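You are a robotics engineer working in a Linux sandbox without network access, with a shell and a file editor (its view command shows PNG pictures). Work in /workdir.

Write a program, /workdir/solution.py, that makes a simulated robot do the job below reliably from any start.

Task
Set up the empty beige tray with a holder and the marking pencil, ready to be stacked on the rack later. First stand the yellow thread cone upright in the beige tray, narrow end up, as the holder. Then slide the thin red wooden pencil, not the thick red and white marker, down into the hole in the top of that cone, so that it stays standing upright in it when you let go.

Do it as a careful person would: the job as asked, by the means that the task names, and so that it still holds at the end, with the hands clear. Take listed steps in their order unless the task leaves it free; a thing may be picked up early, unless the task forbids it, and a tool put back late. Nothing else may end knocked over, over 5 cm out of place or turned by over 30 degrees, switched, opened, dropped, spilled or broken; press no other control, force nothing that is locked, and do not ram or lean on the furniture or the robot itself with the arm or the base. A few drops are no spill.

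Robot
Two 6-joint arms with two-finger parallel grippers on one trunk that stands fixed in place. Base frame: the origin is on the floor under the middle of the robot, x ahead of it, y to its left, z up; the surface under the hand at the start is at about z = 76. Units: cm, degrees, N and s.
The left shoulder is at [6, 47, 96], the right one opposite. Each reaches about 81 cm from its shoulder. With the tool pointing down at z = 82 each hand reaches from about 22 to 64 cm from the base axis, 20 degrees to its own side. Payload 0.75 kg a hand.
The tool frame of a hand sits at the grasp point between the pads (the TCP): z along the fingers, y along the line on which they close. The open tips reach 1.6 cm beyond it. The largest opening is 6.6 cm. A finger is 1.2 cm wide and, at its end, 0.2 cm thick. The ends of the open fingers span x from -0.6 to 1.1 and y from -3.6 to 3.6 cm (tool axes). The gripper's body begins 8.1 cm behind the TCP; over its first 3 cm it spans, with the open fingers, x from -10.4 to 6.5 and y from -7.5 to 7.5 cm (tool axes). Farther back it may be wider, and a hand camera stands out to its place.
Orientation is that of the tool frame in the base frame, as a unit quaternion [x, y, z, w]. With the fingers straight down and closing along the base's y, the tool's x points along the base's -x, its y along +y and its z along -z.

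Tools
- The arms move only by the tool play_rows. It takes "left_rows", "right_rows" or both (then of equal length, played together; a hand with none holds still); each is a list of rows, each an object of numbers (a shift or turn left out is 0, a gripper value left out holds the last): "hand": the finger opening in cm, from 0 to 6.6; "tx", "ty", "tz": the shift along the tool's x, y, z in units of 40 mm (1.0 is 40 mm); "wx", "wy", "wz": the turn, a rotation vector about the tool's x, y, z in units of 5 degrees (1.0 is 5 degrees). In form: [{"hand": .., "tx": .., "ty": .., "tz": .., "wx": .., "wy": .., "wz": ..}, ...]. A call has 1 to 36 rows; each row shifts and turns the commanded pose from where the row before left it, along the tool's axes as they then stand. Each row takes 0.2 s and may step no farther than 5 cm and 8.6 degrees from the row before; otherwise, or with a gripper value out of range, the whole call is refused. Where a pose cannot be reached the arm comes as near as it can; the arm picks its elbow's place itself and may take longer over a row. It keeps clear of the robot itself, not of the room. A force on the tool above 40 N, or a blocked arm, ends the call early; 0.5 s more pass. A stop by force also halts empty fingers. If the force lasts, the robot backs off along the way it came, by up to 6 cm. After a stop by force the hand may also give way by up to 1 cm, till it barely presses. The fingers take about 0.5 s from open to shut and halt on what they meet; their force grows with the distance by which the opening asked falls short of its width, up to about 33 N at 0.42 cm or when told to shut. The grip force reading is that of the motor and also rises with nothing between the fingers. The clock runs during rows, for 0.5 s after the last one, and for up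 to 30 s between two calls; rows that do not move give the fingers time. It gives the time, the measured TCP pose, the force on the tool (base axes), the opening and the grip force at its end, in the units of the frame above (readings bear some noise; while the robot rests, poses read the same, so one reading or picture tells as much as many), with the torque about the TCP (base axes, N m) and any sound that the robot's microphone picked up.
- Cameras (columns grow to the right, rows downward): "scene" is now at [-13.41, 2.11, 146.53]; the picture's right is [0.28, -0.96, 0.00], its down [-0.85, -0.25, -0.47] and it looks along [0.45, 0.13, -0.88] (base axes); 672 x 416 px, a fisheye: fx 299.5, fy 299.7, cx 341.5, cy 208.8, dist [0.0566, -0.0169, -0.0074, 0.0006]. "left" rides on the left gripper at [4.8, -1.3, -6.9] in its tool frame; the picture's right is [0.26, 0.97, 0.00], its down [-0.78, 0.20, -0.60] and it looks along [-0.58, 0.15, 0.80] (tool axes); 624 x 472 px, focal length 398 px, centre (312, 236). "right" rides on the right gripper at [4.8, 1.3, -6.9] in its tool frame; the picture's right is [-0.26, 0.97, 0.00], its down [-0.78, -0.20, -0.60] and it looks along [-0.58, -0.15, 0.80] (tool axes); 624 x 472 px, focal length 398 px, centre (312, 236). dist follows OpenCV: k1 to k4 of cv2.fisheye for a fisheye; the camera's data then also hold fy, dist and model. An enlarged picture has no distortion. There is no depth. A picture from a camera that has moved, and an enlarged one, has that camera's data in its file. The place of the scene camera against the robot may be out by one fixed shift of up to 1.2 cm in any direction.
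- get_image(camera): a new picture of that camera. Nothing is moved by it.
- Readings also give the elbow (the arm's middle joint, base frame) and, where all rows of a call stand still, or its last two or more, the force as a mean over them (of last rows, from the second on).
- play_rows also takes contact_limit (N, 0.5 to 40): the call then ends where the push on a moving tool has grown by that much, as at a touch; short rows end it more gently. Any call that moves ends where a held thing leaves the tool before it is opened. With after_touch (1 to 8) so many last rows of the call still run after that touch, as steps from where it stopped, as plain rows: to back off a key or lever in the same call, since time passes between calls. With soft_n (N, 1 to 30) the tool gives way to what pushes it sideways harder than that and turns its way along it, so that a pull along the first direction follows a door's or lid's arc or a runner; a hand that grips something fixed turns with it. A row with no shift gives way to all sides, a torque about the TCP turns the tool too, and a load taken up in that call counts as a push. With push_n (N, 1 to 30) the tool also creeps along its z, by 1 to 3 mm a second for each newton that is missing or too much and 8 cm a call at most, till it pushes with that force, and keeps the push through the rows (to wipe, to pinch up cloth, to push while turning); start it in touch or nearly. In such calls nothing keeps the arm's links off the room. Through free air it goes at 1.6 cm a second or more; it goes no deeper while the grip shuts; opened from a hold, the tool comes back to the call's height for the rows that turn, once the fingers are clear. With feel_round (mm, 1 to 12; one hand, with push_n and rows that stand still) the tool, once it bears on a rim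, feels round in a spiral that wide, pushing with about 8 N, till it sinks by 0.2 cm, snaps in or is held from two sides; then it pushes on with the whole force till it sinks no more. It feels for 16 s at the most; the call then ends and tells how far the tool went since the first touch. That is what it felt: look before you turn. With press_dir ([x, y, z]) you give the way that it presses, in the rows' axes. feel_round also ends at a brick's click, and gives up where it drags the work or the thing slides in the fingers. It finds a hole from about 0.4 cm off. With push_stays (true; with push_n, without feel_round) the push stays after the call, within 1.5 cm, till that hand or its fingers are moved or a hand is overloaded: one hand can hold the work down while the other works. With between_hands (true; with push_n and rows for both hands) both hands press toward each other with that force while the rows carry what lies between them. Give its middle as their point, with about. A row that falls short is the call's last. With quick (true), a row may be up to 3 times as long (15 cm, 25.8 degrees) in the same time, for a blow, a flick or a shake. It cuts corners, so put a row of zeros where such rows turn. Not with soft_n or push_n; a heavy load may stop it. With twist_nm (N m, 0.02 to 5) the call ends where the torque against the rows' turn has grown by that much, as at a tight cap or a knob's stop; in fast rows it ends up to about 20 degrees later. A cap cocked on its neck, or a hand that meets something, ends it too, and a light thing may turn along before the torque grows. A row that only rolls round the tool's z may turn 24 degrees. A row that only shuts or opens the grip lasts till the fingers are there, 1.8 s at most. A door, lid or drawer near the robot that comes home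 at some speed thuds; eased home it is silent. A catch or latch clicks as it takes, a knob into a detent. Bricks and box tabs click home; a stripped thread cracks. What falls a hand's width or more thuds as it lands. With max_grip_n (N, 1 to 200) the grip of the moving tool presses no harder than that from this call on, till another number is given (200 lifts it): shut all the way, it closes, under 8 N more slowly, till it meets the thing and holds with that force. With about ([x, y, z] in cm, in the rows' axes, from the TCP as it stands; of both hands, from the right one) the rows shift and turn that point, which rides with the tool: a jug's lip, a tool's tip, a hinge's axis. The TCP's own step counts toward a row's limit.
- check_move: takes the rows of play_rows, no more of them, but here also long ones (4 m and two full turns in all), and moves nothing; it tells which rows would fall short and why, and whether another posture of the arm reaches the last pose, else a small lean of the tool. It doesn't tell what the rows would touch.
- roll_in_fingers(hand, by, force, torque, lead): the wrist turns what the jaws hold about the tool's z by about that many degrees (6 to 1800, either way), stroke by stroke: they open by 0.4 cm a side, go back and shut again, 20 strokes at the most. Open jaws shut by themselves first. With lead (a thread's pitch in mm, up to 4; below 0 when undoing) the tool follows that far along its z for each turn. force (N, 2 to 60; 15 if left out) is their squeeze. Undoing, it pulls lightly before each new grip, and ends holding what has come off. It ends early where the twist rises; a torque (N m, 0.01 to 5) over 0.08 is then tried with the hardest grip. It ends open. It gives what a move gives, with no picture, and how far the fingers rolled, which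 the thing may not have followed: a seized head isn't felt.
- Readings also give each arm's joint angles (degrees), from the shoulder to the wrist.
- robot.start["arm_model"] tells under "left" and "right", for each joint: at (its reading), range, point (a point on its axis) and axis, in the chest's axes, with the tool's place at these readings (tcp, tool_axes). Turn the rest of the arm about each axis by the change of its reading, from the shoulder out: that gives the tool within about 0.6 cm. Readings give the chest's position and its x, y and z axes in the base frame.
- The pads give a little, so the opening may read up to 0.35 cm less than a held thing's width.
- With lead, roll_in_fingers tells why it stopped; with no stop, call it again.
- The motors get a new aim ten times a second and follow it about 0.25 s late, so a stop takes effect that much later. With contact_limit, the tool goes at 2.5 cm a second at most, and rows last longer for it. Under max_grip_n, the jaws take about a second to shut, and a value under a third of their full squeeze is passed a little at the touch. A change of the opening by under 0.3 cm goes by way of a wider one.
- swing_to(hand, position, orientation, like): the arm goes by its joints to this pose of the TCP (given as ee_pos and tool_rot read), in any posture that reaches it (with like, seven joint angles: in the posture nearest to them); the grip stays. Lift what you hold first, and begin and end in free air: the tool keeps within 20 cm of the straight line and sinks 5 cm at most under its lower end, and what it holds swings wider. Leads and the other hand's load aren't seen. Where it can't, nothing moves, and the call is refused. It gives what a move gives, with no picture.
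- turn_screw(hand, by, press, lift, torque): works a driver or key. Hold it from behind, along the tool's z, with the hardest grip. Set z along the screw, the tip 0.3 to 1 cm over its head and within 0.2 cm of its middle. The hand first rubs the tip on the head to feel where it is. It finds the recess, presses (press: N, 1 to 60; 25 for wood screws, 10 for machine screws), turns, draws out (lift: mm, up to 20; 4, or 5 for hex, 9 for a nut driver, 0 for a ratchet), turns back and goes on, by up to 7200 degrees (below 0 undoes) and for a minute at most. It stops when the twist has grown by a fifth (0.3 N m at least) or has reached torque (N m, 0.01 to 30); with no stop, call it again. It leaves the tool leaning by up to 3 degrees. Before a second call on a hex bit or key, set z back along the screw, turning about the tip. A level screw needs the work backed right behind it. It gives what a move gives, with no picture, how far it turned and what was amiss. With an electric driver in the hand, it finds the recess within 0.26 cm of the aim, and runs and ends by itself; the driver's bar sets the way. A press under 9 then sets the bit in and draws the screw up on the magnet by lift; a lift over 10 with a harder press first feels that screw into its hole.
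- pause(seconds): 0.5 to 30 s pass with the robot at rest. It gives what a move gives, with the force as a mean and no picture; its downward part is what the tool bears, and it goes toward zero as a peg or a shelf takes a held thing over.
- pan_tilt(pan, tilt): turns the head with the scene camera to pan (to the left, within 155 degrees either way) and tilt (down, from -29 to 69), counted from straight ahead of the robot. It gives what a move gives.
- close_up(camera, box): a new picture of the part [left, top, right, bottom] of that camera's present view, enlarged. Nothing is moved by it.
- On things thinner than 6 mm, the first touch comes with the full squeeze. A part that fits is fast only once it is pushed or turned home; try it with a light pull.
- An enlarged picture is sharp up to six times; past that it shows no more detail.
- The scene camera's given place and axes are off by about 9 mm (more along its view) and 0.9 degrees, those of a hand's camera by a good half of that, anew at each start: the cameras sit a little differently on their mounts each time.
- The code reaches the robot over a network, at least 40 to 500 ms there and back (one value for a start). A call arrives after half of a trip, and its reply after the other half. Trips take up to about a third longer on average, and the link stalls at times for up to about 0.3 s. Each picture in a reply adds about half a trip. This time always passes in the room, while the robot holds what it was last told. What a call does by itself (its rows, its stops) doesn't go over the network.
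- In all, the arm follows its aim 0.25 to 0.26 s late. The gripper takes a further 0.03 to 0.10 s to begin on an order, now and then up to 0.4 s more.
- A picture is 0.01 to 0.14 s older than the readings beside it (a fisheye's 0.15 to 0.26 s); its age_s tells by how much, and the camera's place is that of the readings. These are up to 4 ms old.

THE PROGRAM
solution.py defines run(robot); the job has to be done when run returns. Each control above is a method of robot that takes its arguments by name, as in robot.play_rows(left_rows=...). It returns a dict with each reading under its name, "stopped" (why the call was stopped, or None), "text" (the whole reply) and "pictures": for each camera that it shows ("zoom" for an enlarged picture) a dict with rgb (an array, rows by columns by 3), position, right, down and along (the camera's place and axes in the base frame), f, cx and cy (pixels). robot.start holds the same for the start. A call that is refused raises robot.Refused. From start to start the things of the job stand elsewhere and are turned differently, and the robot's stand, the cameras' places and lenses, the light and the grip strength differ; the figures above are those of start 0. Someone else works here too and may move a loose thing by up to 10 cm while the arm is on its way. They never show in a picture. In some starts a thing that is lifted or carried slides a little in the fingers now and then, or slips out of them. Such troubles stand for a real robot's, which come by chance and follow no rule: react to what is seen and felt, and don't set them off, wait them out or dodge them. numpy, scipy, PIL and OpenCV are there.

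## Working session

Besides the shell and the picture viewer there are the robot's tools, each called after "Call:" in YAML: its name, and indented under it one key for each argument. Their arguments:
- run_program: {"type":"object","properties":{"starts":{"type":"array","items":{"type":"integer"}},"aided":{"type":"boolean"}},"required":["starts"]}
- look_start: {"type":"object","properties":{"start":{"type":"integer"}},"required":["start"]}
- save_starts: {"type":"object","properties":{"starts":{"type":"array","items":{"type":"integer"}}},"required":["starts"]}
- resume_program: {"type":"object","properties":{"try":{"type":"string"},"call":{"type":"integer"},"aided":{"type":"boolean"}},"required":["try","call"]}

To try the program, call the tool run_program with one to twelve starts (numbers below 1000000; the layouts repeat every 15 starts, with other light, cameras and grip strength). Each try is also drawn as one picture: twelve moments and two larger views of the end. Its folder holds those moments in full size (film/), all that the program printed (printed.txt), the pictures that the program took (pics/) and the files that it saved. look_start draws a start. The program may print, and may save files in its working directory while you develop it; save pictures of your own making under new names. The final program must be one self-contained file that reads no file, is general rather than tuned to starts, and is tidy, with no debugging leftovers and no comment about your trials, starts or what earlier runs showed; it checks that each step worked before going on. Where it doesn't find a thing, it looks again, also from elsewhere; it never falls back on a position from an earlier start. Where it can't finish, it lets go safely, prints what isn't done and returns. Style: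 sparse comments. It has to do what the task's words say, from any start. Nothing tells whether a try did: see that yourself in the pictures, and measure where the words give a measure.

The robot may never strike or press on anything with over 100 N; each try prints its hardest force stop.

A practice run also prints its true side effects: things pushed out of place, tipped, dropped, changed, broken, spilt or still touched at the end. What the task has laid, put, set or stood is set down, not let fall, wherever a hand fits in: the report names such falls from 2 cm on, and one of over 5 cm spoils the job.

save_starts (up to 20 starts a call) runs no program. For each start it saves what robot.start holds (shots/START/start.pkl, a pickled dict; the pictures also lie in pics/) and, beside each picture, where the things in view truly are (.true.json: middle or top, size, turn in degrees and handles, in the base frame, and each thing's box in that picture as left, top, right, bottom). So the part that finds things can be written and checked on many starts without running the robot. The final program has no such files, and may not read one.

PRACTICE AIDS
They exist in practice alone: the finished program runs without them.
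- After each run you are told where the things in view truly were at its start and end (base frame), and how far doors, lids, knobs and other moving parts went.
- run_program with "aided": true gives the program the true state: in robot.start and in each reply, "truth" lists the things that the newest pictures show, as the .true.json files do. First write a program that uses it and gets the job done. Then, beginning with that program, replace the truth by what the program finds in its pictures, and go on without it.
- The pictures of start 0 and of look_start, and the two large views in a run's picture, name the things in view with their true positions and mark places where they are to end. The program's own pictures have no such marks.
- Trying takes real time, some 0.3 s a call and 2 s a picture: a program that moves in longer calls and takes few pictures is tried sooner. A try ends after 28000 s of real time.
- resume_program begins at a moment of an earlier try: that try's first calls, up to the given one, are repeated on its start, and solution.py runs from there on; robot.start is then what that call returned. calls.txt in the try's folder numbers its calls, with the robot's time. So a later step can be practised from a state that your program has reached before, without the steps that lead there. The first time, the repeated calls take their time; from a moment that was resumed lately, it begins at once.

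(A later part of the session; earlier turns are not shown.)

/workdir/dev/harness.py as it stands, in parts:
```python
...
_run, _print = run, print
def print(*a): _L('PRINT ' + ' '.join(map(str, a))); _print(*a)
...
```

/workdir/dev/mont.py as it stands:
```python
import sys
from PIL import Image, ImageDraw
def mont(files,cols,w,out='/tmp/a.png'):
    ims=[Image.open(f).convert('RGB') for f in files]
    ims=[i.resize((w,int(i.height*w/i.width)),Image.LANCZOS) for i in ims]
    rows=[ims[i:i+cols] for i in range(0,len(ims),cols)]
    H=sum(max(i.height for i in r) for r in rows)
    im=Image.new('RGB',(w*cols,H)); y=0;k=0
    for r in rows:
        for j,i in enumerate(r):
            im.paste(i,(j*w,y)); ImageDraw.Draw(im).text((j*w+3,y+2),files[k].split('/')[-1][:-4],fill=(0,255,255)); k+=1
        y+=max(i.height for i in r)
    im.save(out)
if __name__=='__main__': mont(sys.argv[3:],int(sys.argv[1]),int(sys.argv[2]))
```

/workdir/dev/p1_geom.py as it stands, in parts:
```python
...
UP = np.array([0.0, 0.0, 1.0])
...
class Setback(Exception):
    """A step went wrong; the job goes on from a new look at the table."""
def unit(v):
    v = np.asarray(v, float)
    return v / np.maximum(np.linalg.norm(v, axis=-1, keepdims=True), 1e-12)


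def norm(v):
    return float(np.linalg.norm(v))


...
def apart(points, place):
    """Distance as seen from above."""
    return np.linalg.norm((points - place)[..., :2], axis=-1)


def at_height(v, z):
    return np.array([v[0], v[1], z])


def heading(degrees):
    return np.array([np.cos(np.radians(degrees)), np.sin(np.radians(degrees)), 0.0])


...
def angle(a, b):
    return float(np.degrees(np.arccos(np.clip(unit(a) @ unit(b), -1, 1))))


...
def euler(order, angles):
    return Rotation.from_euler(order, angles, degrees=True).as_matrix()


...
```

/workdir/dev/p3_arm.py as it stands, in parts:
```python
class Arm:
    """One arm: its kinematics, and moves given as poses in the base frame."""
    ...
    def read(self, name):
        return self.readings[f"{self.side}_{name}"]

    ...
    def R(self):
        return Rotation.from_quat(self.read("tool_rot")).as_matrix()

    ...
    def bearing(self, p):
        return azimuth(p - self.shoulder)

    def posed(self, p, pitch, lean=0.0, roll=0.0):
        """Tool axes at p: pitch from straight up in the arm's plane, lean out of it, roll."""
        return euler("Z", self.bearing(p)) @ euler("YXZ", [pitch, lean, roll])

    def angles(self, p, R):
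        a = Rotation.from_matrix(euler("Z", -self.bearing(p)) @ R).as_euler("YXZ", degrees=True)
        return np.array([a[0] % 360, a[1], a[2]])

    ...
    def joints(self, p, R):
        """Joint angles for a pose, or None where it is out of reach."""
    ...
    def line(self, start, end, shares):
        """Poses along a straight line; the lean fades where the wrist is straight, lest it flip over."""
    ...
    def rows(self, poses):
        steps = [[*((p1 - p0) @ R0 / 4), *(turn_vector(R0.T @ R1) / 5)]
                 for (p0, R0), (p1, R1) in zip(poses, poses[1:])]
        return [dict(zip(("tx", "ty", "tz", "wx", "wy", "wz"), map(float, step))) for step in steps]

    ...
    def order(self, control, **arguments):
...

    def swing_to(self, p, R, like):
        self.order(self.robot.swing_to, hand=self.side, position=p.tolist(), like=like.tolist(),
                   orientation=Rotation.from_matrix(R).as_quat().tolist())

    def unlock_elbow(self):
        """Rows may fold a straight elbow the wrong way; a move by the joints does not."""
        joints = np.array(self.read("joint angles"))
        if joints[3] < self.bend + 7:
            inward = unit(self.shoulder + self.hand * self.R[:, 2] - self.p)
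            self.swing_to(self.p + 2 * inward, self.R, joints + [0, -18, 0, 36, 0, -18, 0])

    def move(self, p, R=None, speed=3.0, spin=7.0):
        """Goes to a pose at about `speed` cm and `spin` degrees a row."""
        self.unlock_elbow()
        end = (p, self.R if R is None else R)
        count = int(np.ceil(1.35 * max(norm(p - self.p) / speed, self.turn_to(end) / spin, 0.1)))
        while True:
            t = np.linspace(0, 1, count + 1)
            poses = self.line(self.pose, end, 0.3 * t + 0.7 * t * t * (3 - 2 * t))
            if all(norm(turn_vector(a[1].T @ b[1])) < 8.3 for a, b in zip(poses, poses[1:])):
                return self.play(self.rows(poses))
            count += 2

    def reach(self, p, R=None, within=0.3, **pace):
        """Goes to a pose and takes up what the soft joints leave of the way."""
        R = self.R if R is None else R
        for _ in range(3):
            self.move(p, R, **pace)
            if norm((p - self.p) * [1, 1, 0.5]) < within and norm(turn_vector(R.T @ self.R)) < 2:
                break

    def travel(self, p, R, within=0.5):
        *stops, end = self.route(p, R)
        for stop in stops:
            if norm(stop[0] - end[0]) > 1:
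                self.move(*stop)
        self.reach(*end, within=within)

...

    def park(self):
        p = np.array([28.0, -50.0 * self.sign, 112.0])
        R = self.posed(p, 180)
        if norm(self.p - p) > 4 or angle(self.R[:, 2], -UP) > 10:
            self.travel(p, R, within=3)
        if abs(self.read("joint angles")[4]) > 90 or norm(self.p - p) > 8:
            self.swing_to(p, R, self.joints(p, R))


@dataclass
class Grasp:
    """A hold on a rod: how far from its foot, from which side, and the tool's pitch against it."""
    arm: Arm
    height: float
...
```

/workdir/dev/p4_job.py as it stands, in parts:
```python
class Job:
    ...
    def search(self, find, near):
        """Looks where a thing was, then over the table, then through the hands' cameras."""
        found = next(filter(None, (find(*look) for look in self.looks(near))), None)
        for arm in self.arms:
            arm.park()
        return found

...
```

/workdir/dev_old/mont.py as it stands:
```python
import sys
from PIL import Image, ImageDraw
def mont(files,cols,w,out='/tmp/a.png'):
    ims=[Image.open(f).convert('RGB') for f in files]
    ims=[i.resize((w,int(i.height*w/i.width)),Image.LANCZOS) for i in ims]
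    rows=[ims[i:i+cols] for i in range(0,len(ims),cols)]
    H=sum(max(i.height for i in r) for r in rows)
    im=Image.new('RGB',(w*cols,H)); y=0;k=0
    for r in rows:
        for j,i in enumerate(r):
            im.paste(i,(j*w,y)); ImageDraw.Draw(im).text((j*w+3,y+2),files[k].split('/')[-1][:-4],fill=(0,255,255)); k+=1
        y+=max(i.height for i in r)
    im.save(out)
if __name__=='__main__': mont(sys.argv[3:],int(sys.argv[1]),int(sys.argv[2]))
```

Call:
run_program:
  starts: [109,102,113,114,115,116,117,118,119,120]
  aided: true

```text
start 109: the program ran to its end; ended at 100 s after 35 calls; force stops 0; side effects: none; picture: runs/019_start109/film.png
truly, at the start (base frame, cm): thread cone middle [40.0, -21.8, 81.8], turned -114.0 degrees; button tray middle [34.3, -2.8, 77.0], turned 140.0 degrees; pencil middle [43.2, -33.6, 76.4], turned 151.0 degrees; lamp gooseneck middle [67.8, -45.7, 92.3], turned to 0.2 degrees (shut 0.0, open -30.0); test swatch middle [56.0, 8.0, 76.0]; pocket facing middle [56.5, -7.0, 76.0]; thread cone middle [58.0, 24.0, 88.2], turned 90.0 degrees; marker pen middle [37.5, -61.3, 76.9], turned 90.0 degrees; lamp button middle [61.1, -44.5, 79.7], slid to -0.0 (shut 0.0, open 0.2); table drawer middle [42.7, -9.0, 66.2], slid to 0.0 (shut 0.0, open 22.0); gooseneck lamp middle [59.5, -44.5, 77.7], turned 90.0 degrees
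truly, at the end (base frame, cm): thread cone middle [40.0, -21.8, 81.8], turned -114.0 degrees; button tray middle [34.3, -2.8, 77.0], turned 140.0 degrees; pencil middle [43.2, -33.6, 76.4], turned 151.0 degrees; thread cone middle [58.0, 24.0, 88.2], turned 90.0 degrees; marker pen middle [37.5, -61.3, 76.9], turned 90.0 degrees; flat screwdriver middle [63.8, 30.0, 77.2], turned 92.0 degrees; full bobbin middle [70.3, 40.0, 76.8], turned 90.0 degrees; bobbin tray middle [72.0, 40.0, 76.8], turned 94.0 degrees; empty bobbin middle [73.7, 43.2, 76.8], turned 90.0 degrees; lamp gooseneck middle [67.8, -45.7, 92.3], turned to 0.2 degrees (shut 0.0, open -30.0)
truly, parts that move: lamp gooseneck turns from 0 (shut) to -30 (open) degrees: 0.2 at the start, 0.2 to 0.2 on the way, 0.2 at the end; lamp button slides from 0 (shut) to 2 (open) mm: -0 at the start, -0 to -0 on the way, -0 at the end; table drawer slides from 0 (shut) to 220 (open) mm: 0 at the start, 0 to 0 on the way, 0 at the end
Setback: the left arm was stopped: stopped in row 27 (left hand): the arm was blocked; the commanded pose is now the measured one
Setback: the left arm was stopped: stopped in row 14 (left hand): the arm was blocked; the commanded pose is now the measured one
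Setback: the left arm was stopped: stopped in row 14 (left hand): the arm was blocked; the commanded pose is now the measured one
Setback: the left arm was stopped: stopped in row 14 (left hand): the arm was blocked; the commanded pose is now the measured one
Setback: the left arm was stopped: stopped in row 14 (left hand): the arm was blocked; the commanded pose is now the measured one
Setback: the left arm was stopped: stopped in row 14 (left hand): the arm was blocked (hand on something outside); the commanded pose is now the measured one
Setback: the left arm was stopped: stopped in row 14 (left hand): the arm was blocked (hand on something outside); the commanded pose is now the measured one
Setback: the left arm was stopped: stopped in row 14 (left hand): the arm was blocked (hand on something outside); the commanded pose is now the measured one
Setback: the left arm was stopped: stopped in row 14 (left hand): the arm was blocked (hand on something outside); the commanded pose is now the measured one
Setback: the left arm was stopped: stopped in row 14 (left hand): the arm was blocked (hand on something outside); the commanded pose is now the measured one
Setback: the left arm was stopped: stopped in row 14 (left hand): the arm was blocked (hand on something outside); the commanded pose is now the measured one
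Setback: the left arm was stopped: stopped in row 14 (left hand): the arm was blocked (hand on something outside); the commanded pose is now the measured one
Setback: the left arm was stopped: stopped in row 14 (left hand): the arm was blocked; the commanded pose is now the measured one
Setback: the left arm was stopped: stopped in row 14 (left hand): the arm was blocked; the commanded pose is now the measured one
Setback: the left arm was stopped: stopped in row 14 (left hand): the arm was blocked (hand on something outside); the commanded pose is now the measured one
Setback: the left arm was stopped: stopped in row 14 (left hand): the arm was blocked (hand on something outside); the commanded pose is now the measured one
Not done: the cone does not stand in the tray.
Not done: the pencil does not stand in the cone.

start 102: the program ran to its end; ended at 179 s after 119 calls; force stops 0; side effects: none; picture: runs/019_start102/film.png
truly, at the start (base frame, cm): thread cone middle [48.2, -38.3, 81.8], turned -4.0 degrees; button tray middle [34.3, -7.7, 77.0], turned 160.0 degrees; pencil middle [33.1, -33.6, 76.4], turned -63.0 degrees; thread cone middle [58.0, 29.0, 88.2], turned 90.0 degrees; flat screwdriver middle [63.8, 35.0, 77.2], turned 92.0 degrees; lamp gooseneck middle [67.8, -40.7, 92.3], turned to 0.2 degrees (shut 0.0, open -30.0); lamp button middle [61.1, -39.5, 79.7], slid to -0.0 (shut 0.0, open 0.2); full bobbin middle [70.3, 45.0, 76.8], turned 90.0 degrees
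truly, at the end (base frame, cm): thread cone middle [34.3, -7.4, 82.2], turned 34.0 degrees; button tray middle [34.3, -7.7, 77.0], turned 160.0 degrees; pencil middle [34.2, -7.4, 85.0], turned -36.0 degrees; marker pen middle [37.5, -65.1, 76.9], turned 90.0 degrees; thread cone middle [58.0, 29.0, 88.2], turned 90.0 degrees
truly, parts that move: lamp gooseneck turns from 0 (shut) to -30 (open) degrees: 0.2 at the start, 0.2 to 0.2 on the way, 0.2 at the end; lamp button slides from 0 (shut) to 2 (open) mm: -0 at the start, -0 to -0 on the way, -0 at the end; presser foot lifter turns from 0 (shut) to 70 (open) degrees: -0 at the start, -0 to -0 on the way, -0 at the end; table drawer slides from 0 (shut) to 220 (open) mm: 0 at the start, 0 to 0 on the way, 0 at the end; lamp head turns from 0 (shut) to 40 (open) degrees: 0 at the start, 0 to 0 on the way, 0 at the end; presser foot slides from -1 (shut) to 11 (open) mm: 0.1 at the start, 0.1 to 0.1 on the way, 0.1 at the end
Done: the cone stands in the tray and the pencil stands in the cone.

start 113: the program ran to its end; ended at 185 s after 129 calls; force stops 0; side effects: none; picture: runs/019_start113/film.png
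truly, at the start (base frame, cm): thread cone middle [33.1, -17.1, 81.8], turned 158.0 degrees; button tray middle [33.7, 7.1, 77.0], turned 82.0 degrees; pencil middle [39.7, -36.6, 76.4], turned -27.0 degrees; thread cone middle [53.0, 34.0, 88.2], turned 90.0 degrees; flat screwdriver middle [58.8, 40.0, 77.2], turned 92.0 degrees; empty bobbin middle [65.3, 46.8, 76.8], turned 90.0 degrees; full bobbin middle [65.3, 50.0, 76.8], turned 90.0 degrees; bobbin tray middle [67.0, 50.0, 76.8], turned 94.0 degrees; full bobbin middle [68.7, 46.8, 76.8], turned 90.0 degrees; full bobbin middle [68.7, 50.0, 76.8], turned 90.0 degrees; empty bobbin middle [68.7, 53.2, 76.8], turned 90.0 degrees; test swatch middle [51.0, 18.0, 76.0]; lamp gooseneck middle [62.8, -35.7, 92.3], turned to 0.2 degrees (shut 0.0, open -30.0)
truly, at the end (base frame, cm): thread cone middle [34.0, 8.0, 82.2], turned 179.0 degrees; button tray middle [33.7, 7.1, 77.0], turned 83.0 degrees; pencil middle [33.8, 7.8, 85.0], turned 174.0 degrees; marker pen middle [32.5, -51.1, 76.9], turned 90.0 degrees; thread cone middle [53.0, 34.0, 88.2], turned 90.0 degrees; pattern weight middle [51.0, -50.0, 78.2], turned 90.0 degrees; lamp gooseneck middle [62.8, -35.7, 92.3], turned to 0.2 degrees (shut 0.0, open -30.0); pattern weight middle [53.0, -62.0, 78.2], turned 90.0 degrees
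truly, parts that move: lamp gooseneck turns from 0 (shut) to -30 (open) degrees: 0.2 at the start, 0.2 to 0.2 on the way, 0.2 at the end; lamp button slides from 0 (shut) to 2 (open) mm: -0 at the start, -0 to -0 on the way, -0 at the end; presser foot lifter turns from 0 (shut) to 70 (open) degrees: -0 at the start, -0 to -0 on the way, -0 at the end
Setback: the cone has been moved
Done: the cone stands in the tray and the pencil stands in the cone.

start 114: the program ran to its end; ended at 162 s after 121 calls; force stops 0; side effects: none; picture: runs/019_start114/film.png
truly, at the start (base frame, cm): thread cone middle [44.3, -9.9, 81.8], turned -150.0 degrees; button tray middle [37.8, 11.0, 77.0], turned -83.0 degrees; pencil middle [46.7, -34.1, 76.4], turned 69.0 degrees; marker pen middle [37.5, -47.6, 76.9], turned 90.0 degrees; pocket piece middle [56.5, -18.0, 76.0]; lamp gooseneck middle [67.8, -40.7, 92.3], turned to 0.2 degrees (shut 0.0, open -30.0); pocket facing middle [56.5, -2.0, 76.0]; lamp button middle [61.1, -39.5, 79.7], slid to -0.0 (shut 0.0, open 0.2); test swatch middle [56.0, 13.0, 76.0]; gooseneck lamp middle [59.5, -39.5, 77.7], turned 90.0 degrees; thread cone middle [58.0, 29.0, 88.2], turned 90.0 degrees; table drawer middle [42.7, -4.0, 66.2], slid to 0.0 (shut 0.0, open 22.0)
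truly, at the end (base frame, cm): thread cone middle [37.4, 11.8, 82.2], turned -134.0 degrees; button tray middle [37.8, 11.0, 77.0], turned -83.0 degrees; pencil middle [37.2, 11.9, 85.0], turned -15.0 degrees; marker pen middle [37.5, -47.6, 76.9], turned 90.0 degrees; thread cone middle [58.0, 29.0, 88.2], turned 90.0 degrees; pattern weight middle [56.0, -55.0, 78.2], turned 90.0 degrees
truly, parts that move: lamp gooseneck turns from 0 (shut) to -30 (open) degrees: 0.2 at the start, 0.2 to 0.2 on the way, 0.2 at the end; lamp button slides from 0 (shut) to 2 (open) mm: -0 at the start, -0 to -0 on the way, -0 at the end; table drawer slides from 0 (shut) to 220 (open) mm: 0 at the start, 0 to 0 on the way, 0 at the end; lamp head turns from 0 (shut) to 40 (open) degrees: 0 at the start, 0 to 0 on the way, 0 at the end
Done: the cone stands in the tray and the pencil stands in the cone.

start 115: the program ran to its end; ended at 164 s after 122 calls; force stops 0; side effects: none; picture: runs/019_start115/film.png
truly, at the start (base frame, cm): thread cone middle [48.7, -30.4, 81.8], turned 105.0 degrees; button tray middle [38.5, -4.2, 77.0], turned -27.0 degrees; pencil middle [39.5, -41.9, 76.4], turned 38.0 degrees; thread cone middle [58.0, 29.0, 88.2], turned 90.0 degrees; flat screwdriver middle [63.8, 35.0, 77.2], turned 92.0 degrees; full bobbin middle [70.3, 45.0, 76.8], turned 90.0 degrees; empty bobbin middle [70.3, 41.8, 76.8], turned 90.0 degrees; bobbin tray middle [72.0, 45.0, 76.8], turned 94.0 degrees; empty bobbin middle [73.7, 48.2, 76.8], turned 90.0 degrees; full bobbin middle [73.7, 45.0, 76.8], turned 90.0 degrees; full bobbin middle [73.7, 41.8, 76.8], turned 90.0 degrees
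truly, at the end (base frame, cm): thread cone middle [37.8, -4.0, 82.2], turned 132.0 degrees; button tray middle [38.5, -4.2, 77.0], turned -27.0 degrees; pencil middle [37.9, -3.9, 85.0], turned -157.0 degrees; marker pen middle [37.5, -66.8, 76.9], turned 90.0 degrees; thread cone middle [58.0, 29.0, 88.2], turned 90.0 degrees
truly, parts that move: lamp button slides from 0 (shut) to 2 (open) mm: -0 at the start, -0 to -0 on the way, -0 at the end; lamp gooseneck turns from 0 (shut) to -30 (open) degrees: 0.2 at the start, 0.2 to 0.2 on the way, 0.2 at the end; table drawer slides from 0 (shut) to 220 (open) mm: 0 at the start, 0 to 0 on the way, 0 at the end; presser foot lifter turns from 0 (shut) to 70 (open) degrees: -0 at the start, -0 to -0 on the way, -0 at the end; presser foot slides from -1 (shut) to 11 (open) mm: 0.1 at the start, 0.1 to 0.1 on the way, 0.1 at the end; lamp head turns from 0 (shut) to 40 (open) degrees: 0 at the start, 0 to 0 on the way, 0 at the end; needle bar slides from 0 (shut) to 31 (open) mm: 0 at the start, 0 to 0 on the way, 0 at the end
Done: the cone stands in the tray and the pencil stands in the cone.

start 116: the program ran to its end; ended at 173 s after 130 calls; force stops 0; side effects: none; picture: runs/019_start116/film.png
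truly, at the start (base frame, cm): thread cone middle [44.0, -9.4, 81.8], turned 74.0 degrees; button tray middle [34.4, 6.8, 77.0], turned -177.0 degrees; pencil middle [32.9, -34.3, 76.4], turned -167.0 degrees; lamp gooseneck middle [67.8, -40.7, 92.3], turned to 0.2 degrees (shut 0.0, open -30.0); marker pen middle [37.5, -46.7, 76.9], turned 90.0 degrees; lamp button middle [61.1, -39.5, 79.7], slid to -0.0 (shut 0.0, open 0.2); gooseneck lamp middle [59.5, -39.5, 77.7], turned 90.0 degrees; pocket piece middle [56.5, -18.0, 76.0]; pattern weight middle [56.0, -55.0, 78.2], turned 90.0 degrees; test swatch middle [56.0, 13.0, 76.0]; pocket facing middle [56.5, -2.0, 76.0]; thread cone middle [58.0, 29.0, 88.2], turned 90.0 degrees; table drawer middle [42.7, -4.0, 66.2], slid to 0.0 (shut 0.0, open 22.0)
truly, at the end (base frame, cm): thread cone middle [34.5, 6.9, 82.2], turned 87.0 degrees; button tray middle [34.4, 6.9, 77.0], turned -177.0 degrees; pencil middle [34.5, 6.7, 85.0], turned 103.0 degrees; marker pen middle [37.5, -46.7, 76.9], turned 90.0 degrees; thread cone middle [58.0, 29.0, 88.2], turned 90.0 degrees; pattern weight middle [56.0, -55.0, 78.2], turned 90.0 degrees
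truly, parts that move: lamp gooseneck turns from 0 (shut) to -30 (open) degrees: 0.2 at the start, 0.2 to 0.2 on the way, 0.2 at the end; lamp button slides from 0 (shut) to 2 (open) mm: -0 at the start, -0 to -0 on the way, -0 at the end; table drawer slides from 0 (shut) to 220 (open) mm: 0 at the start, 0 to 0 on the way, 0 at the end; presser foot lifter turns from 0 (shut) to 70 (open) degrees: -0 at the start, -0 to -0 on the way, -0 at the end
Setback: the cone is not where the hand expected it
Done: the cone stands in the tray and the pencil stands in the cone.

start 117: the program ran to its end; ended at 185 s after 140 calls; force stops 0; side effects: none; picture: runs/019_start117/film.png
truly, at the start (base frame, cm): thread cone middle [48.2, -38.3, 81.8], turned -4.0 degrees; button tray middle [34.3, -7.7, 77.0], turned 160.0 degrees; pencil middle [33.1, -33.6, 76.4], turned -63.0 degrees; thread cone middle [58.0, 29.0, 88.2], turned 90.0 degrees; full bobbin middle [70.3, 45.0, 76.8], turned 90.0 degrees; empty bobbin middle [70.3, 41.8, 76.8], turned 90.0 degrees; bobbin tray middle [72.0, 45.0, 76.8], turned 94.0 degrees; empty bobbin middle [73.7, 48.2, 76.8], turned 90.0 degrees; full bobbin middle [73.7, 45.0, 76.8], turned 90.0 degrees; full bobbin middle [73.7, 41.8, 76.8], turned 90.0 degrees
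truly, at the end (base frame, cm): thread cone middle [33.6, -7.2, 82.2], turned 46.0 degrees; button tray middle [34.3, -7.7, 77.0], turned 160.0 degrees; pencil middle [33.8, -7.2, 85.0], turned -102.0 degrees; marker pen middle [37.5, -65.1, 76.9], turned 90.0 degrees; thread cone middle [58.0, 29.0, 88.2], turned 90.0 degrees
truly, parts that move: lamp button slides from 0 (shut) to 2 (open) mm: -0 at the start, -0 to -0 on the way, -0 at the end; lamp gooseneck turns from 0 (shut) to -30 (open) degrees: 0.2 at the start, 0.2 to 0.2 on the way, 0.2 at the end; presser foot lifter turns from 0 (shut) to 70 (open) degrees: -0 at the start, -0 to -0 on the way, -0 at the end; table drawer slides from 0 (shut) to 220 (open) mm: 0 at the start, 0 to 0 on the way, 0 at the end; lamp head turns from 0 (shut) to 40 (open) degrees: 0 at the start, 0 to 0 on the way, 0 at the end; presser foot slides from -1 (shut) to 11 (open) mm: 0.1 at the start, 0.1 to 0.1 on the way, 0.1 at the end; needle bar slides from 0 (shut) to 31 (open) mm: 0 at the start, 0 to 0 on the way, 0 at the end
Setback: the cone is not where the hand expected it
Done: the cone stands in the tray and the pencil stands in the cone.

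start 118: the program ran to its end; ended at 142 s after 114 calls; force stops 0; side effects: none; picture: runs/019_start118/film.png
truly, at the start (base frame, cm): thread cone middle [34.5, -22.0, 81.8], turned 33.0 degrees; button tray middle [38.8, -0.8, 77.0], turned -2.0 degrees; pencil middle [39.6, -43.5, 76.4], turned 93.0 degrees; thread cone middle [58.0, 29.0, 88.2], turned 90.0 degrees
truly, at the end (base frame, cm): thread cone middle [39.3, -1.1, 82.2], turned 44.0 degrees; button tray middle [38.8, -0.8, 77.0], turned -2.0 degrees; pencil middle [39.4, -1.2, 85.0], turned -80.0 degrees; marker pen middle [37.5, -69.2, 76.9], turned 90.0 degrees; thread cone middle [58.0, 29.0, 88.2], turned 90.0 degrees; pattern weight middle [56.0, -55.0, 78.2], turned 90.0 degrees
truly, parts that move: lamp button slides from 0 (shut) to 2 (open) mm: -0 at the start, -0 to -0 on the way, -0 at the end; table drawer slides from 0 (shut) to 220 (open) mm: 0 at the start, 0 to 0 on the way, 0 at the end; lamp gooseneck turns from 0 (shut) to -30 (open) degrees: 0.2 at the start, 0.2 to 0.2 on the way, 0.2 at the end; presser foot lifter turns from 0 (shut) to 70 (open) degrees: -0 at the start, -0 to -0 on the way, -0 at the end
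Done: the cone stands in the tray and the pencil stands in the cone.

start 119: the program ran to its end; ended at 357 s after 243 calls; force stops 0; side effects: none; picture: runs/019_start119/film.png
truly, at the start (base frame, cm): thread cone middle [41.7, -8.1, 81.8], turned -70.0 degrees; button tray middle [36.1, 14.5, 77.0], turned -168.0 degrees; pencil middle [45.3, -21.1, 76.4], turned -61.0 degrees; pocket facing middle [56.5, 8.0, 76.0]; table drawer middle [42.7, 6.0, 66.2], slid to 0.0 (shut 0.0, open 22.0); marker pen middle [37.5, -46.8, 76.9], turned 90.0 degrees; pocket piece middle [56.5, -8.0, 76.0]; lamp gooseneck middle [67.8, -30.7, 92.3], turned to 0.2 degrees (shut 0.0, open -30.0); test swatch middle [56.0, 23.0, 76.0]
truly, at the end (base frame, cm): thread cone middle [36.8, 14.6, 82.2], turned -53.0 degrees; button tray middle [36.1, 14.6, 77.0], turned -168.0 degrees; pencil middle [36.5, 14.7, 85.0], turned 164.0 degrees; marker pen middle [37.5, -46.8, 76.9], turned 90.0 degrees; thread cone middle [58.0, 39.0, 88.2], turned 90.0 degrees
truly, parts that move: table drawer slides from 0 (shut) to 220 (open) mm: 0 at the start, 0 to 0 on the way, 0 at the end; lamp gooseneck turns from 0 (shut) to -30 (open) degrees: 0.2 at the start, 0.2 to 0.2 on the way, 0.2 at the end; lamp button slides from 0 (shut) to 2 (open) mm: -0 at the start, -0 to -0 on the way, -0 at the end; presser foot lifter turns from 0 (shut) to 70 (open) degrees: -0 at the start, -0 to -0 on the way, -0 at the end
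Setback: the cone has left the fingers
Setback: the right arm was stopped: stopped in row 1 (right hand): the held thing left the tool; the commanded pose is now the measured one
Setback: the right arm was stopped: stopped in row 8 (right hand): the held thing left the tool; the commanded pose is now the measured one
Done: the cone stands in the tray and the pencil stands in the cone.

start 120: the program ran to its end; ended at 188 s after 117 calls; force stops 0; side effects: none; picture: runs/019_start120/film.png
truly, at the start (base frame, cm): thread cone middle [47.5, -7.7, 81.8], turned -63.0 degrees; button tray middle [39.9, 9.8, 77.0], turned 114.0 degrees; pencil middle [51.4, -14.0, 76.4], turned -1.0 degrees; pocket facing middle [61.5, 13.0, 76.0]; table drawer middle [47.7, 11.0, 66.2], slid to 0.0 (shut 0.0, open 22.0); pocket piece middle [61.5, -3.0, 76.0]; test swatch middle [61.0, 28.0, 76.0]; lamp button middle [66.1, -24.5, 79.7], slid to -0.0 (shut 0.0, open 0.2); lamp gooseneck middle [72.8, -25.7, 92.3], turned to 0.2 degrees (shut 0.0, open -30.0); gooseneck lamp middle [64.5, -24.5, 77.7], turned 90.0 degrees
truly, at the end (base frame, cm): thread cone middle [40.1, 10.4, 82.2], turned -54.0 degrees; button tray middle [39.9, 9.9, 77.0], turned 114.0 degrees; pencil middle [39.8, 10.2, 85.0], turned -148.0 degrees; marker pen middle [42.5, -47.8, 76.9], turned 90.0 degrees; thread cone middle [63.0, 44.0, 88.2], turned 90.0 degrees
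truly, parts that move: table drawer slides from 0 (shut) to 220 (open) mm: 0 at the start, 0 to 0 on the way, 0 at the end; lamp button slides from 0 (shut) to 2 (open) mm: -0 at the start, -0 to -0 on the way, -0 at the end; lamp gooseneck turns from 0 (shut) to -30 (open) degrees: 0.2 at the start, 0.2 to 0.2 on the way, 0.2 at the end; presser foot lifter turns from 0 (shut) to 70 (open) degrees: -0 at the start, -0 to -0 on the way, -0 at the end
Done: the cone stands in the tray and the pencil stands in the cone.
```

```bash
cd /workdir && head -8 runs/019_start109/calls.txt; ./lg 019_start109 0 9 all | grep -vE "survey|let_go|PRINT"; ./py dev/mont.py 2 700 $(ls runs/019_start109/film/* | sed -n '1p;2p;8p;12p')
```

```text
1 2.2 s play_rows
2 3.7 s swing_to
3 10.2 s play_rows
4 11.9 s swing_to
5 15.8 s play_rows
6 17.5 s swing_to
7 21.4 s play_rows
8 23.1 s swing_to
 1 2.2 T thread cone ([40.0, -21.8, 81.8], -114.0, 0)
 1 2.2 T button tray ([34.3, -2.8, 77.0], 140.0, 0)
 1 2.2 T pencil ([43.2, -33.6, 76.4], 151.0, 0)
 1 2.2 > r n7 p[28.28, -50.08, 111.95] F[10.4, 0.1, 8.9] w6.61 q[-8, -24, 0, 102, 0, 102, 0] 
 3 10.2 > l n27 p[51.56, 31.47, 117.08] F[-12.4, 3.8, -12.0] w6.61 q[17, 42, 0, 1, 5, 127, 22] stopped in row 27 (left hand): the arm was blocked; the commanded pose is n
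 5 15.8 > l n14 p[52.4, 32.55, 116.22] F[9.1, -3.1, 8.3] w6.61 q[16, 42, 0, 2, 4, 127, 19] stopped in row 14 (left hand): the arm was blocked; the commanded pose is now t
 7 21.4 > l n14 p[53.72, 36.12, 115.34] F[6.3, -2.8, 5.3] w6.61 q[12, 43, 0, 2, 4, 127, 15] stopped in row 14 (left hand): the arm was blocked; the commanded pose is now 
 9 27.1 > l n14 p[54.2, 37.09, 114.69] F[-7.5, 1.2, -6.8] w6.61 q[11, 44, 0, 2, 3, 127, 14] stopped in row 14 (left hand): the arm was blocked; the commanded pose is now 
```

View /tmp/a.png

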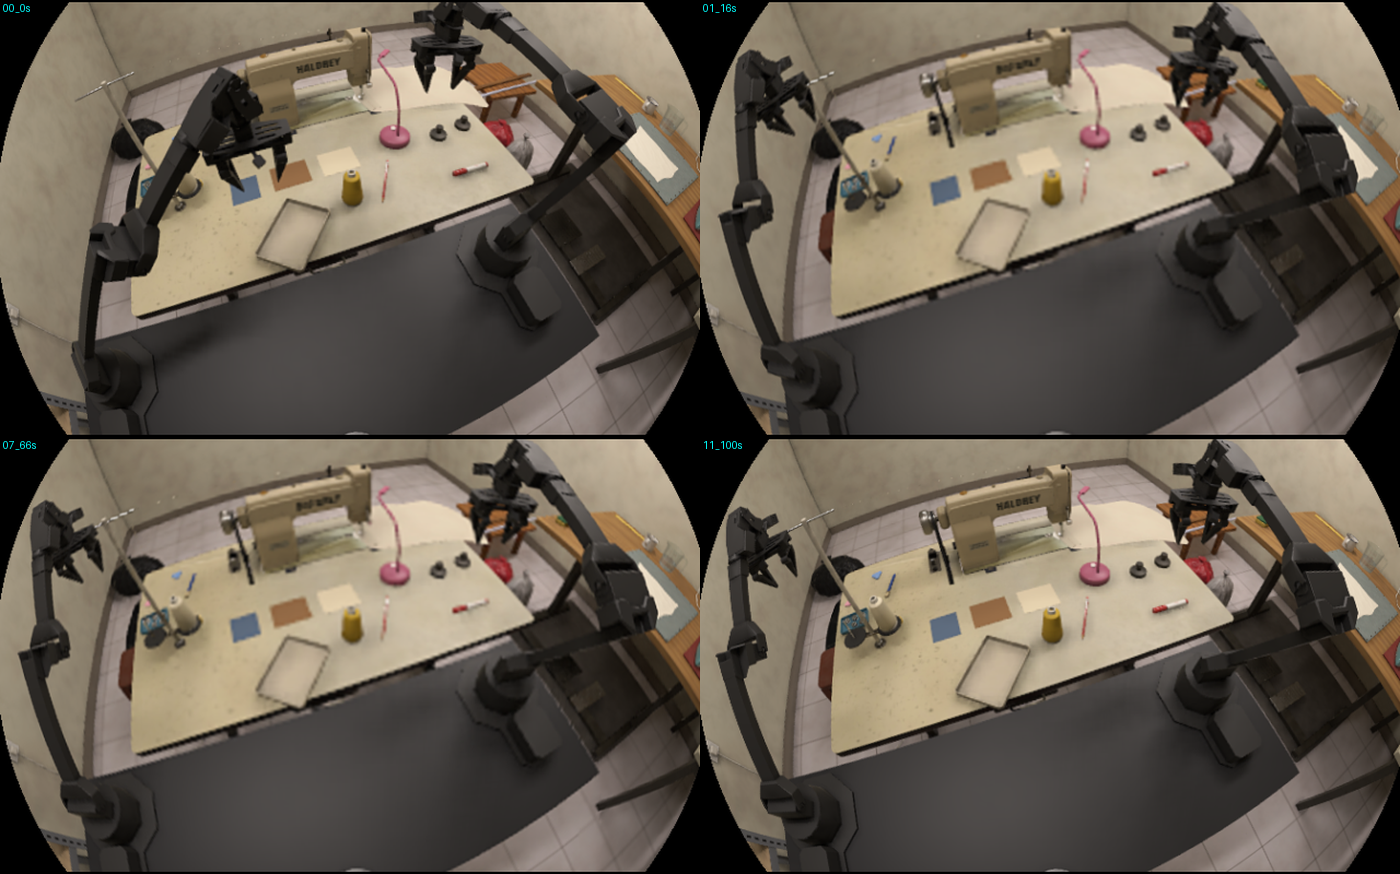

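```bash
cd /workdir && cat > dev/e10.py <<'E'
def run(robot):
    arm=Arm(robot,dict(robot.start),'left')
    show=lambda t: _print(t,arm.p,np.round(arm.read('joint angles')))
    show('start')
    for d in (2,4,6):
        j=np.array(arm.read('joint angles'))
        inward = unit(arm.shoulder + arm.hand * arm.R[:, 2] - arm.p)
        p=arm.p+d*inward; like=arm.joints(p,arm.R)
        _print('goal',p,like)
        try:
            r=robot.swing_to(hand='left',position=p.tolist(),orientation=Rotation.from_matrix(arm.R).as_quat().tolist(),like=like.tolist())
            arm.readings.update(r); _print(r['text'][:150].replace('\n',' '))
        except robot.Refused as e: _print('refused',e)
        show(d)
    p=np.array([28.,50,112]); 
    t=robot.check_move(left_rows=arm.rows(arm.line(arm.pose,(p,arm.posed(p,180)),np.linspace(0,1,20))))['text']; _print(t[:300])
E
./build e10.py
```

```text
1393 solution.py
```

Call:
run_program:
  starts: [109]
  aided: true

```text
start 109: the program ran to its end; ended at 4 s after 4 calls; force stops 0; side effects: none; picture: runs/020_start109/film.png
truly, at the start (base frame, cm): thread cone middle [40.0, -21.8, 81.8], turned -114.0 degrees; button tray middle [34.3, -2.8, 77.0], turned 140.0 degrees; pencil middle [43.2, -33.6, 76.4], turned 151.0 degrees; lamp gooseneck middle [67.8, -45.7, 92.3], turned to 0.2 degrees (shut 0.0, open -30.0); test swatch middle [56.0, 8.0, 76.0]; pocket facing middle [56.5, -7.0, 76.0]; thread cone middle [58.0, 24.0, 88.2], turned 90.0 degrees; marker pen middle [37.5, -61.3, 76.9], turned 90.0 degrees; lamp button middle [61.1, -44.5, 79.7], slid to -0.0 (shut 0.0, open 0.2); table drawer middle [42.7, -9.0, 66.2], slid to 0.0 (shut 0.0, open 22.0); gooseneck lamp middle [59.5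, -44.5, 77.7], turned 90.0 degrees
truly, at the end (base frame, cm): thread cone middle [40.0, -21.8, 81.8], turned -114.0 degrees; button tray middle [34.3, -2.8, 77.0], turned 140.0 degrees; pencil middle [43.2, -33.6, 76.4], turned 151.0 degrees; test swatch middle [56.0, 8.0, 76.0]; pocket facing middle [56.5, -7.0, 76.0]; lamp gooseneck middle [67.8, -45.7, 92.3], turned to 0.2 degrees (shut 0.0, open -30.0); table drawer middle [42.7, -9.0, 66.2], slid to 0.0 (shut 0.0, open 22.0); thread cone middle [58.0, 24.0, 88.2], turned 90.0 degrees; marker pen middle [37.5, -61.3, 76.9], turned 90.0 degrees; lamp button middle [61.1, -44.5, 79.7], slid to -0.0 (shut 0.0, open 0.2); gooseneck lamp middle [59.5, -44.5, 77.7], turned 90.0 degrees; pocket piece middle [56.5, -23.0, 76.0]
truly, parts that move: lamp gooseneck turns from 0 (shut) to -30 (open) degrees: 0.2 at the start, 0.2 to 0.2 on the way, 0.2 at the end; lamp button slides from 0 (shut) to 2 (open) mm: -0 at the start, -0 to -0 on the way, -0 at the end; table drawer slides from 0 (shut) to 220 (open) mm: 0 at the start, 0 to 0 on the way, 0 at the end
start [ 28.98  -0.11 105.95] [ 64.  50.   0.   9.   0. 122.  64.]
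goal [ 28.22   1.45 104.96] [ 63.91  34.45   0.    40.96   0.16 105.3   63.84]
time_s: 1.5 left_ee_pos: [28.69, 0.44, 105.37] left_tool_rot: [0.001, 1.0, 0.022, -0.012] left_force: [9.6, -19.4, 15.2] left_ft_torque: [-0.39, -0.24
2 [ 28.69   0.44 105.37] [ 64.  54.   0.   2.   0. 127.  64.]
goal [ 27.15   3.58 103.43] [ 63.94  28.46   0.    54.21   0.13 100.2   63.85]
time_s: 2.5 left_ee_pos: [28.75, 0.32, 104.59] left_tool_rot: [0.001, 0.999, 0.028, -0.015] left_force: [8.1, -17.6, 13.9] left_ft_torque: [-0.37, -0.
4 [ 28.75   0.32 104.59] [ 64.  55.   0.   2.   0. 127.  64.]
goal [ 26.43   5.07 101.76] [63.94 24.62  0.   63.69  0.13 95.33 63.83]
time_s: 3.6 left_ee_pos: [28.88, -0.03, 102.17] left_tool_rot: [0.001, 0.998, 0.049, -0.025] left_force: [7.6, -17.0, 11.8] left_ft_torque: [-0.31, -0
6 [ 28.88  -0.03 102.17] [ 64.  58.   0.   2.   0. 127.  64.]
every row is in reach
```

```bash
cd /workdir && cat > dev/e10.py <<'E'
def run(robot):
    arm=Arm(robot,dict(robot.start),'left')
    show=lambda t: _print(t,arm.p,np.round(arm.angles(*arm.pose)),np.round(arm.read('joint angles'),1))
    def go(p,R,n=5):
        r=robot.play_rows(left_rows=arm.rows(arm.line(arm.pose,(p,R),np.linspace(0,1,n+1)))); arm.readings.update(r)
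        show(r['stopped'] or ('short' if 'short' in r['text'] else 'ok'))
    show('start')
    for k in range(4):
        w=arm.p-arm.hand*arm.R[:,2]
        R=arm.posed(arm.p,*(arm.angles(*arm.pose)+[8,0,0]))
        go(w+arm.hand*R[:,2],R)
        if arm.read('joint angles')[3]>20: break
    go(arm.p+4*unit(arm.shoulder+arm.hand*arm.R[:,2]-arm.p),arm.R)
E
./build e10.py
```

```text
1390 solution.py
```

Call:
run_program:
  starts: [109]
  aided: true

```text
start 109: the program ran to its end; ended at 5 s after 4 calls; force stops 0; side effects: none; picture: runs/021_start109/film.png
truly, at the start (base frame, cm): thread cone middle [40.0, -21.8, 81.8], turned -114.0 degrees; button tray middle [34.3, -2.8, 77.0], turned 140.0 degrees; pencil middle [43.2, -33.6, 76.4], turned 151.0 degrees; lamp gooseneck middle [67.8, -45.7, 92.3], turned to 0.2 degrees (shut 0.0, open -30.0); test swatch middle [56.0, 8.0, 76.0]; pocket facing middle [56.5, -7.0, 76.0]; thread cone middle [58.0, 24.0, 88.2], turned 90.0 degrees; marker pen middle [37.5, -61.3, 76.9], turned 90.0 degrees; lamp button middle [61.1, -44.5, 79.7], slid to -0.0 (shut 0.0, open 0.2); table drawer middle [42.7, -9.0, 66.2], slid to 0.0 (shut 0.0, open 22.0); gooseneck lamp middle [59.5, -44.5, 77.7], turned 90.0 degrees
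truly, at the end (base frame, cm): thread cone middle [40.0, -21.8, 81.8], turned -114.0 degrees; button tray middle [34.3, -2.8, 77.0], turned 140.0 degrees; pencil middle [43.2, -33.6, 76.4], turned 151.0 degrees; lamp gooseneck middle [67.8, -45.7, 92.3], turned to 0.2 degrees (shut 0.0, open -30.0); thread cone middle [58.0, 24.0, 88.2], turned 90.0 degrees; test swatch middle [56.0, 8.0, 76.0]; marker pen middle [37.5, -61.3, 76.9], turned 90.0 degrees; lamp button middle [61.1, -44.5, 79.7], slid to -0.0 (shut 0.0, open 0.2); pocket facing middle [56.5, -7.0, 76.0]; gooseneck lamp middle [59.5, -44.5, 77.7], turned 90.0 degrees; table drawer middle [42.7, -9.0, 66.2], slid to 0.0 (shut 0.0, open 22.0)
truly, parts that move: lamp gooseneck turns from 0 (shut) to -30 (open) degrees: 0.2 at the start, 0.2 to 0.2 on the way, 0.2 at the end; lamp button slides from 0 (shut) to 2 (open) mm: -0 at the start, -0 to -0 on the way, -0 at the end; table drawer slides from 0 (shut) to 220 (open) mm: 0 at the start, 0 to 0 on the way, 0 at the end
start [ 28.98  -0.11 105.95] [181.   0. -64.] [ 64.   50.3   0.    9.    0.2 121.5  63.8]
ok [ 27.88   2.18 105.  ] [190.   0. -64.] [ 64.   47.6   0.   17.    0.1 125.2  63.8]
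short [ 27.58   2.76 105.12] [191.   0. -64.] [ 64.   46.3   0.   19.5   0.2 125.6  63.8]
short [ 27.25   3.39 105.31] [193.   0. -64.] [ 64.   44.9   0.   22.2   0.2 126.   63.8]
ok [ 25.68   6.62 103.49] [193.  -0. -64.] [ 64.   28.7   0.   54.7   0.1 109.7  63.7]
```

```bash
cd /workdir && python3 - <<'E'
p='dev/p3_arm.py'; s=open(p).read()
old=s[s.index("    def swing_to(self, p, R, like):"):s.index("    def move(self, p, R=None")]
s=s.replace(old,'')
s=s.replace("        self.unlock_elbow()\n","")
old=s[s.index("    def park(self):"):s.index("\n\n@dataclass\nclass Grasp")]
new='''    def unlock_elbow(self):
        """A straight elbow may fold the wrong way; bending the wrist past its limit starts it the right way."""
        for _ in range(5):
            _, _, _, elbow, _, wrist, _ = self.read("joint angles")
            if elbow > self.bend + 5:
                return
            R = self.posed(self.p, *self.angles(*self.pose) + [self.limits[4, 1] + 6 - wrist, 0, 0])
            self.move(self.p + self.hand * (R[:, 2] - self.R[:, 2]), R)
        raise Setback(f"the {self.side} elbow is locked")

    def park(self):
        p = np.array([28.0, -50.0 * self.sign, 112.0])
        R = self.posed(p, 180)
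        self.unlock_elbow()
        if norm(self.p - p) > 4 or angle(self.R[:, 2], -UP) > 10:
            self.travel(p, R, within=3)
        if abs(self.read("joint angles")[4]) > 90:
            self.order(self.robot.swing_to, hand=self.side, position=p.tolist(), like=self.joints(p, R).tolist(),
                       orientation=Rotation.from_matrix(R).as_quat().tolist())
'''
s=s.replace(old,new)
open(p,'w').write(s)
E
cat > dev/e10.py <<'E'
def run(robot):
    rd=dict(robot.start)
    arm=Arm(robot,rd,'left')
    show=lambda t: _print(t,arm.p,np.round(arm.angles(*arm.pose)),np.round(arm.read('joint angles'),1))
    arm.park(); show('parked')
    arm=Arm(robot,rd,'right'); arm.park()
    for pitch,z in ((90,104),(120,100),(150,100),(90,110)):
        d=heading(60); 
        p=at_height(arm.shoulder+55*d,z); R=arm.posed(p,pitch); arm.travel(p,R)
        w=p-arm.hand*R[:,2]; r=np.sqrt(60.58**2-(w[2]-96)**2)-apart(w,arm.shoulder)
        for over in (-0.7,0,1,3):
            arm.reach(p+(r+over)*d,R,speed=2.0); show(over)
        arm.move(p+(r-3)*d,R); arm.reach(p+(r-3)*d,R); show('back')
        if arm.read('joint angles')[3]<12: break
    # flipped wrist
    arm.park(); p=np.array([28.,-50,112]); R=arm.posed(p,130); j=arm.joints(p,R); j[4]+=170; j[5]*=-1; j[6]-=170
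    R=euler('Z',arm.bearing(p))@euler('YXZ',[130,5,0])
    try:
        r=robot.swing_to(hand='right',position=p.tolist(),like=j.tolist(),orientation=Rotation.from_matrix(R).as_quat().tolist()); rd.update(r); show('flip')
        arm.park(); show('parked')
    except Exception as e: _print(e)
E
./build e10.py
```

```text
1398 solution.py
```

Call:
run_program:
  starts: [109]
  aided: true

```text
start 109: the program crashed; ended at 23 s after 9 calls; force stops 1, the hardest at 40 N; side effects: none; picture: runs/022_start109/film.png
truly, at the start (base frame, cm): thread cone middle [40.0, -21.8, 81.8], turned -114.0 degrees; button tray middle [34.3, -2.8, 77.0], turned 140.0 degrees; pencil middle [43.2, -33.6, 76.4], turned 151.0 degrees; lamp gooseneck middle [67.8, -45.7, 92.3], turned to 0.2 degrees (shut 0.0, open -30.0); test swatch middle [56.0, 8.0, 76.0]; pocket facing middle [56.5, -7.0, 76.0]; thread cone middle [58.0, 24.0, 88.2], turned 90.0 degrees; marker pen middle [37.5, -61.3, 76.9], turned 90.0 degrees; lamp button middle [61.1, -44.5, 79.7], slid to -0.0 (shut 0.0, open 0.2); table drawer middle [42.7, -9.0, 66.2], slid to 0.0 (shut 0.0, open 22.0); gooseneck lamp middle [59.5, -44.5, 77.7], turned 90.0 degrees
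truly, at the end (base frame, cm): thread cone middle [40.0, -21.8, 81.8], turned -114.0 degrees; button tray middle [34.3, -2.8, 77.0], turned 140.0 degrees; thread cone middle [58.0, 24.0, 88.2], turned 90.0 degrees; test swatch middle [56.0, 8.0, 76.0]; flat screwdriver middle [63.8, 30.0, 77.2], turned 92.0 degrees; pocket facing middle [56.5, -7.0, 76.0]; full bobbin middle [70.3, 40.0, 76.8], turned 90.0 degrees; bobbin tray middle [72.0, 40.0, 76.8], turned 94.0 degrees; empty bobbin middle [73.7, 43.2, 76.8], turned 90.0 degrees; handwheel middle [87.0, 4.9, 96.0], turned to 0.0 degrees (shut 0.0, open 360.0)
truly, parts that move: lamp gooseneck turns from 0 (shut) to -30 (open) degrees: 0.2 at the start, 0.2 to 0.2 on the way, 0.2 at the end; lamp button slides from 0 (shut) to 2 (open) mm: -0 at the start, -0 to -0 on the way, -0 at the end; table drawer slides from 0 (shut) to 220 (open) mm: 0 at the start, 0 to 0 on the way, 0 at the end; handwheel turns from 0 (shut) to 360 (open) degrees: 0 at the start, 0 to 0 on the way, 0 at the end
parked [ 27.88  50.02 112.01] [180.   0.  -0.] [ -8.  -24.7   0.  102.7   0.2 102.4  -0.2]
Traceback (most recent call last):
  File "solution.py", line 1389, in run
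    arm.reach(p+(r+over)*d,R,speed=2.0); show(over)
    ~~~~~~~~~^^^^^^^^^^^^^^^^^^^^^^^^^^
  File "solution.py", line 691, in reach
    self.move(p, R, **pace)
    ~~~~~~~~~^^^^^^^^^^^^^^
  File "solution.py", line 684, in move
    return self.play(self.rows(poses))
           ~~~~~~~~~^^^^^^^^^^^^^^^^^^
  File "solution.py", line 674, in play
    self.order(self.robot.play_rows, **{f"{self.side}_rows": rows[i:i + 36]}, **options)
    ~~~~~~~~~~^^^^^^^^^^^^^^^^^^^^^^^^^^^^^^^^^^^^^^^^^^^^^^^^^^^^^^^^^^^^^^^^^^^^^^^^^^
  File "solution.py", line 670, in order
    raise Setback(f"the {self.side} arm was stopped: {reply['stopped']}")
<run_path>.Setback: the right arm was stopped: stopped in row 1 (right hand): the force on the tool passed its limit at 40 N (the readings are from after the stop); the commanded pose is now the measured one
```

```bash
cd /workdir && cat runs/022_start109/calls.txt; ./py dev/mont.py 2 600 $(ls runs/022_start109/film/* | tail -2); grep -hE "> r" runs/01[6-9]_*/log.txt | python3 -c "
import sys,re,numpy as np
D=[]
for l in sys.stdin:
    F=eval(re.search(r'F(\[.*?\])',l).group(1)); q=eval(re.search(r'q(\[.*?\])',l).group(1)); D.append((q[3],np.linalg.norm(F)))
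D=np.array(D)
for a,b in((0,28),(28,32),(32,36),(36,42),(42,50),(50,70),(70,180)):
    m=(D[:,0]>=a)&(D[:,0]<b); print(a,b,m.sum(),np.percentile(D[m,1],[50,90,100]).round() if m.any() else '')
"
```

```text
1 1.2 s play_rows
2 7.3 s play_rows
3 8.2 s play_rows
4 10.2 s play_rows
5 15.1 s play_rows
6 17.1 s play_rows
7 21.2 s play_rows
8 22.1 s play_rows
9 23.3 s play_rowsTraceback (most recent call last):
  File "<string>", line 5, in <module>
    F=eval(re.search(r'F(\[.*?\])',l).group(1)); q=eval(re.search(r'q(\[.*?\])',l).group(1)); D.append((q[3],np.linalg.norm(F)))
           ^^^^^^^^^^^^^^^^^^^^^^^^^^^^^^^^
AttributeError: 'NoneType' object has no attribute 'group'
```

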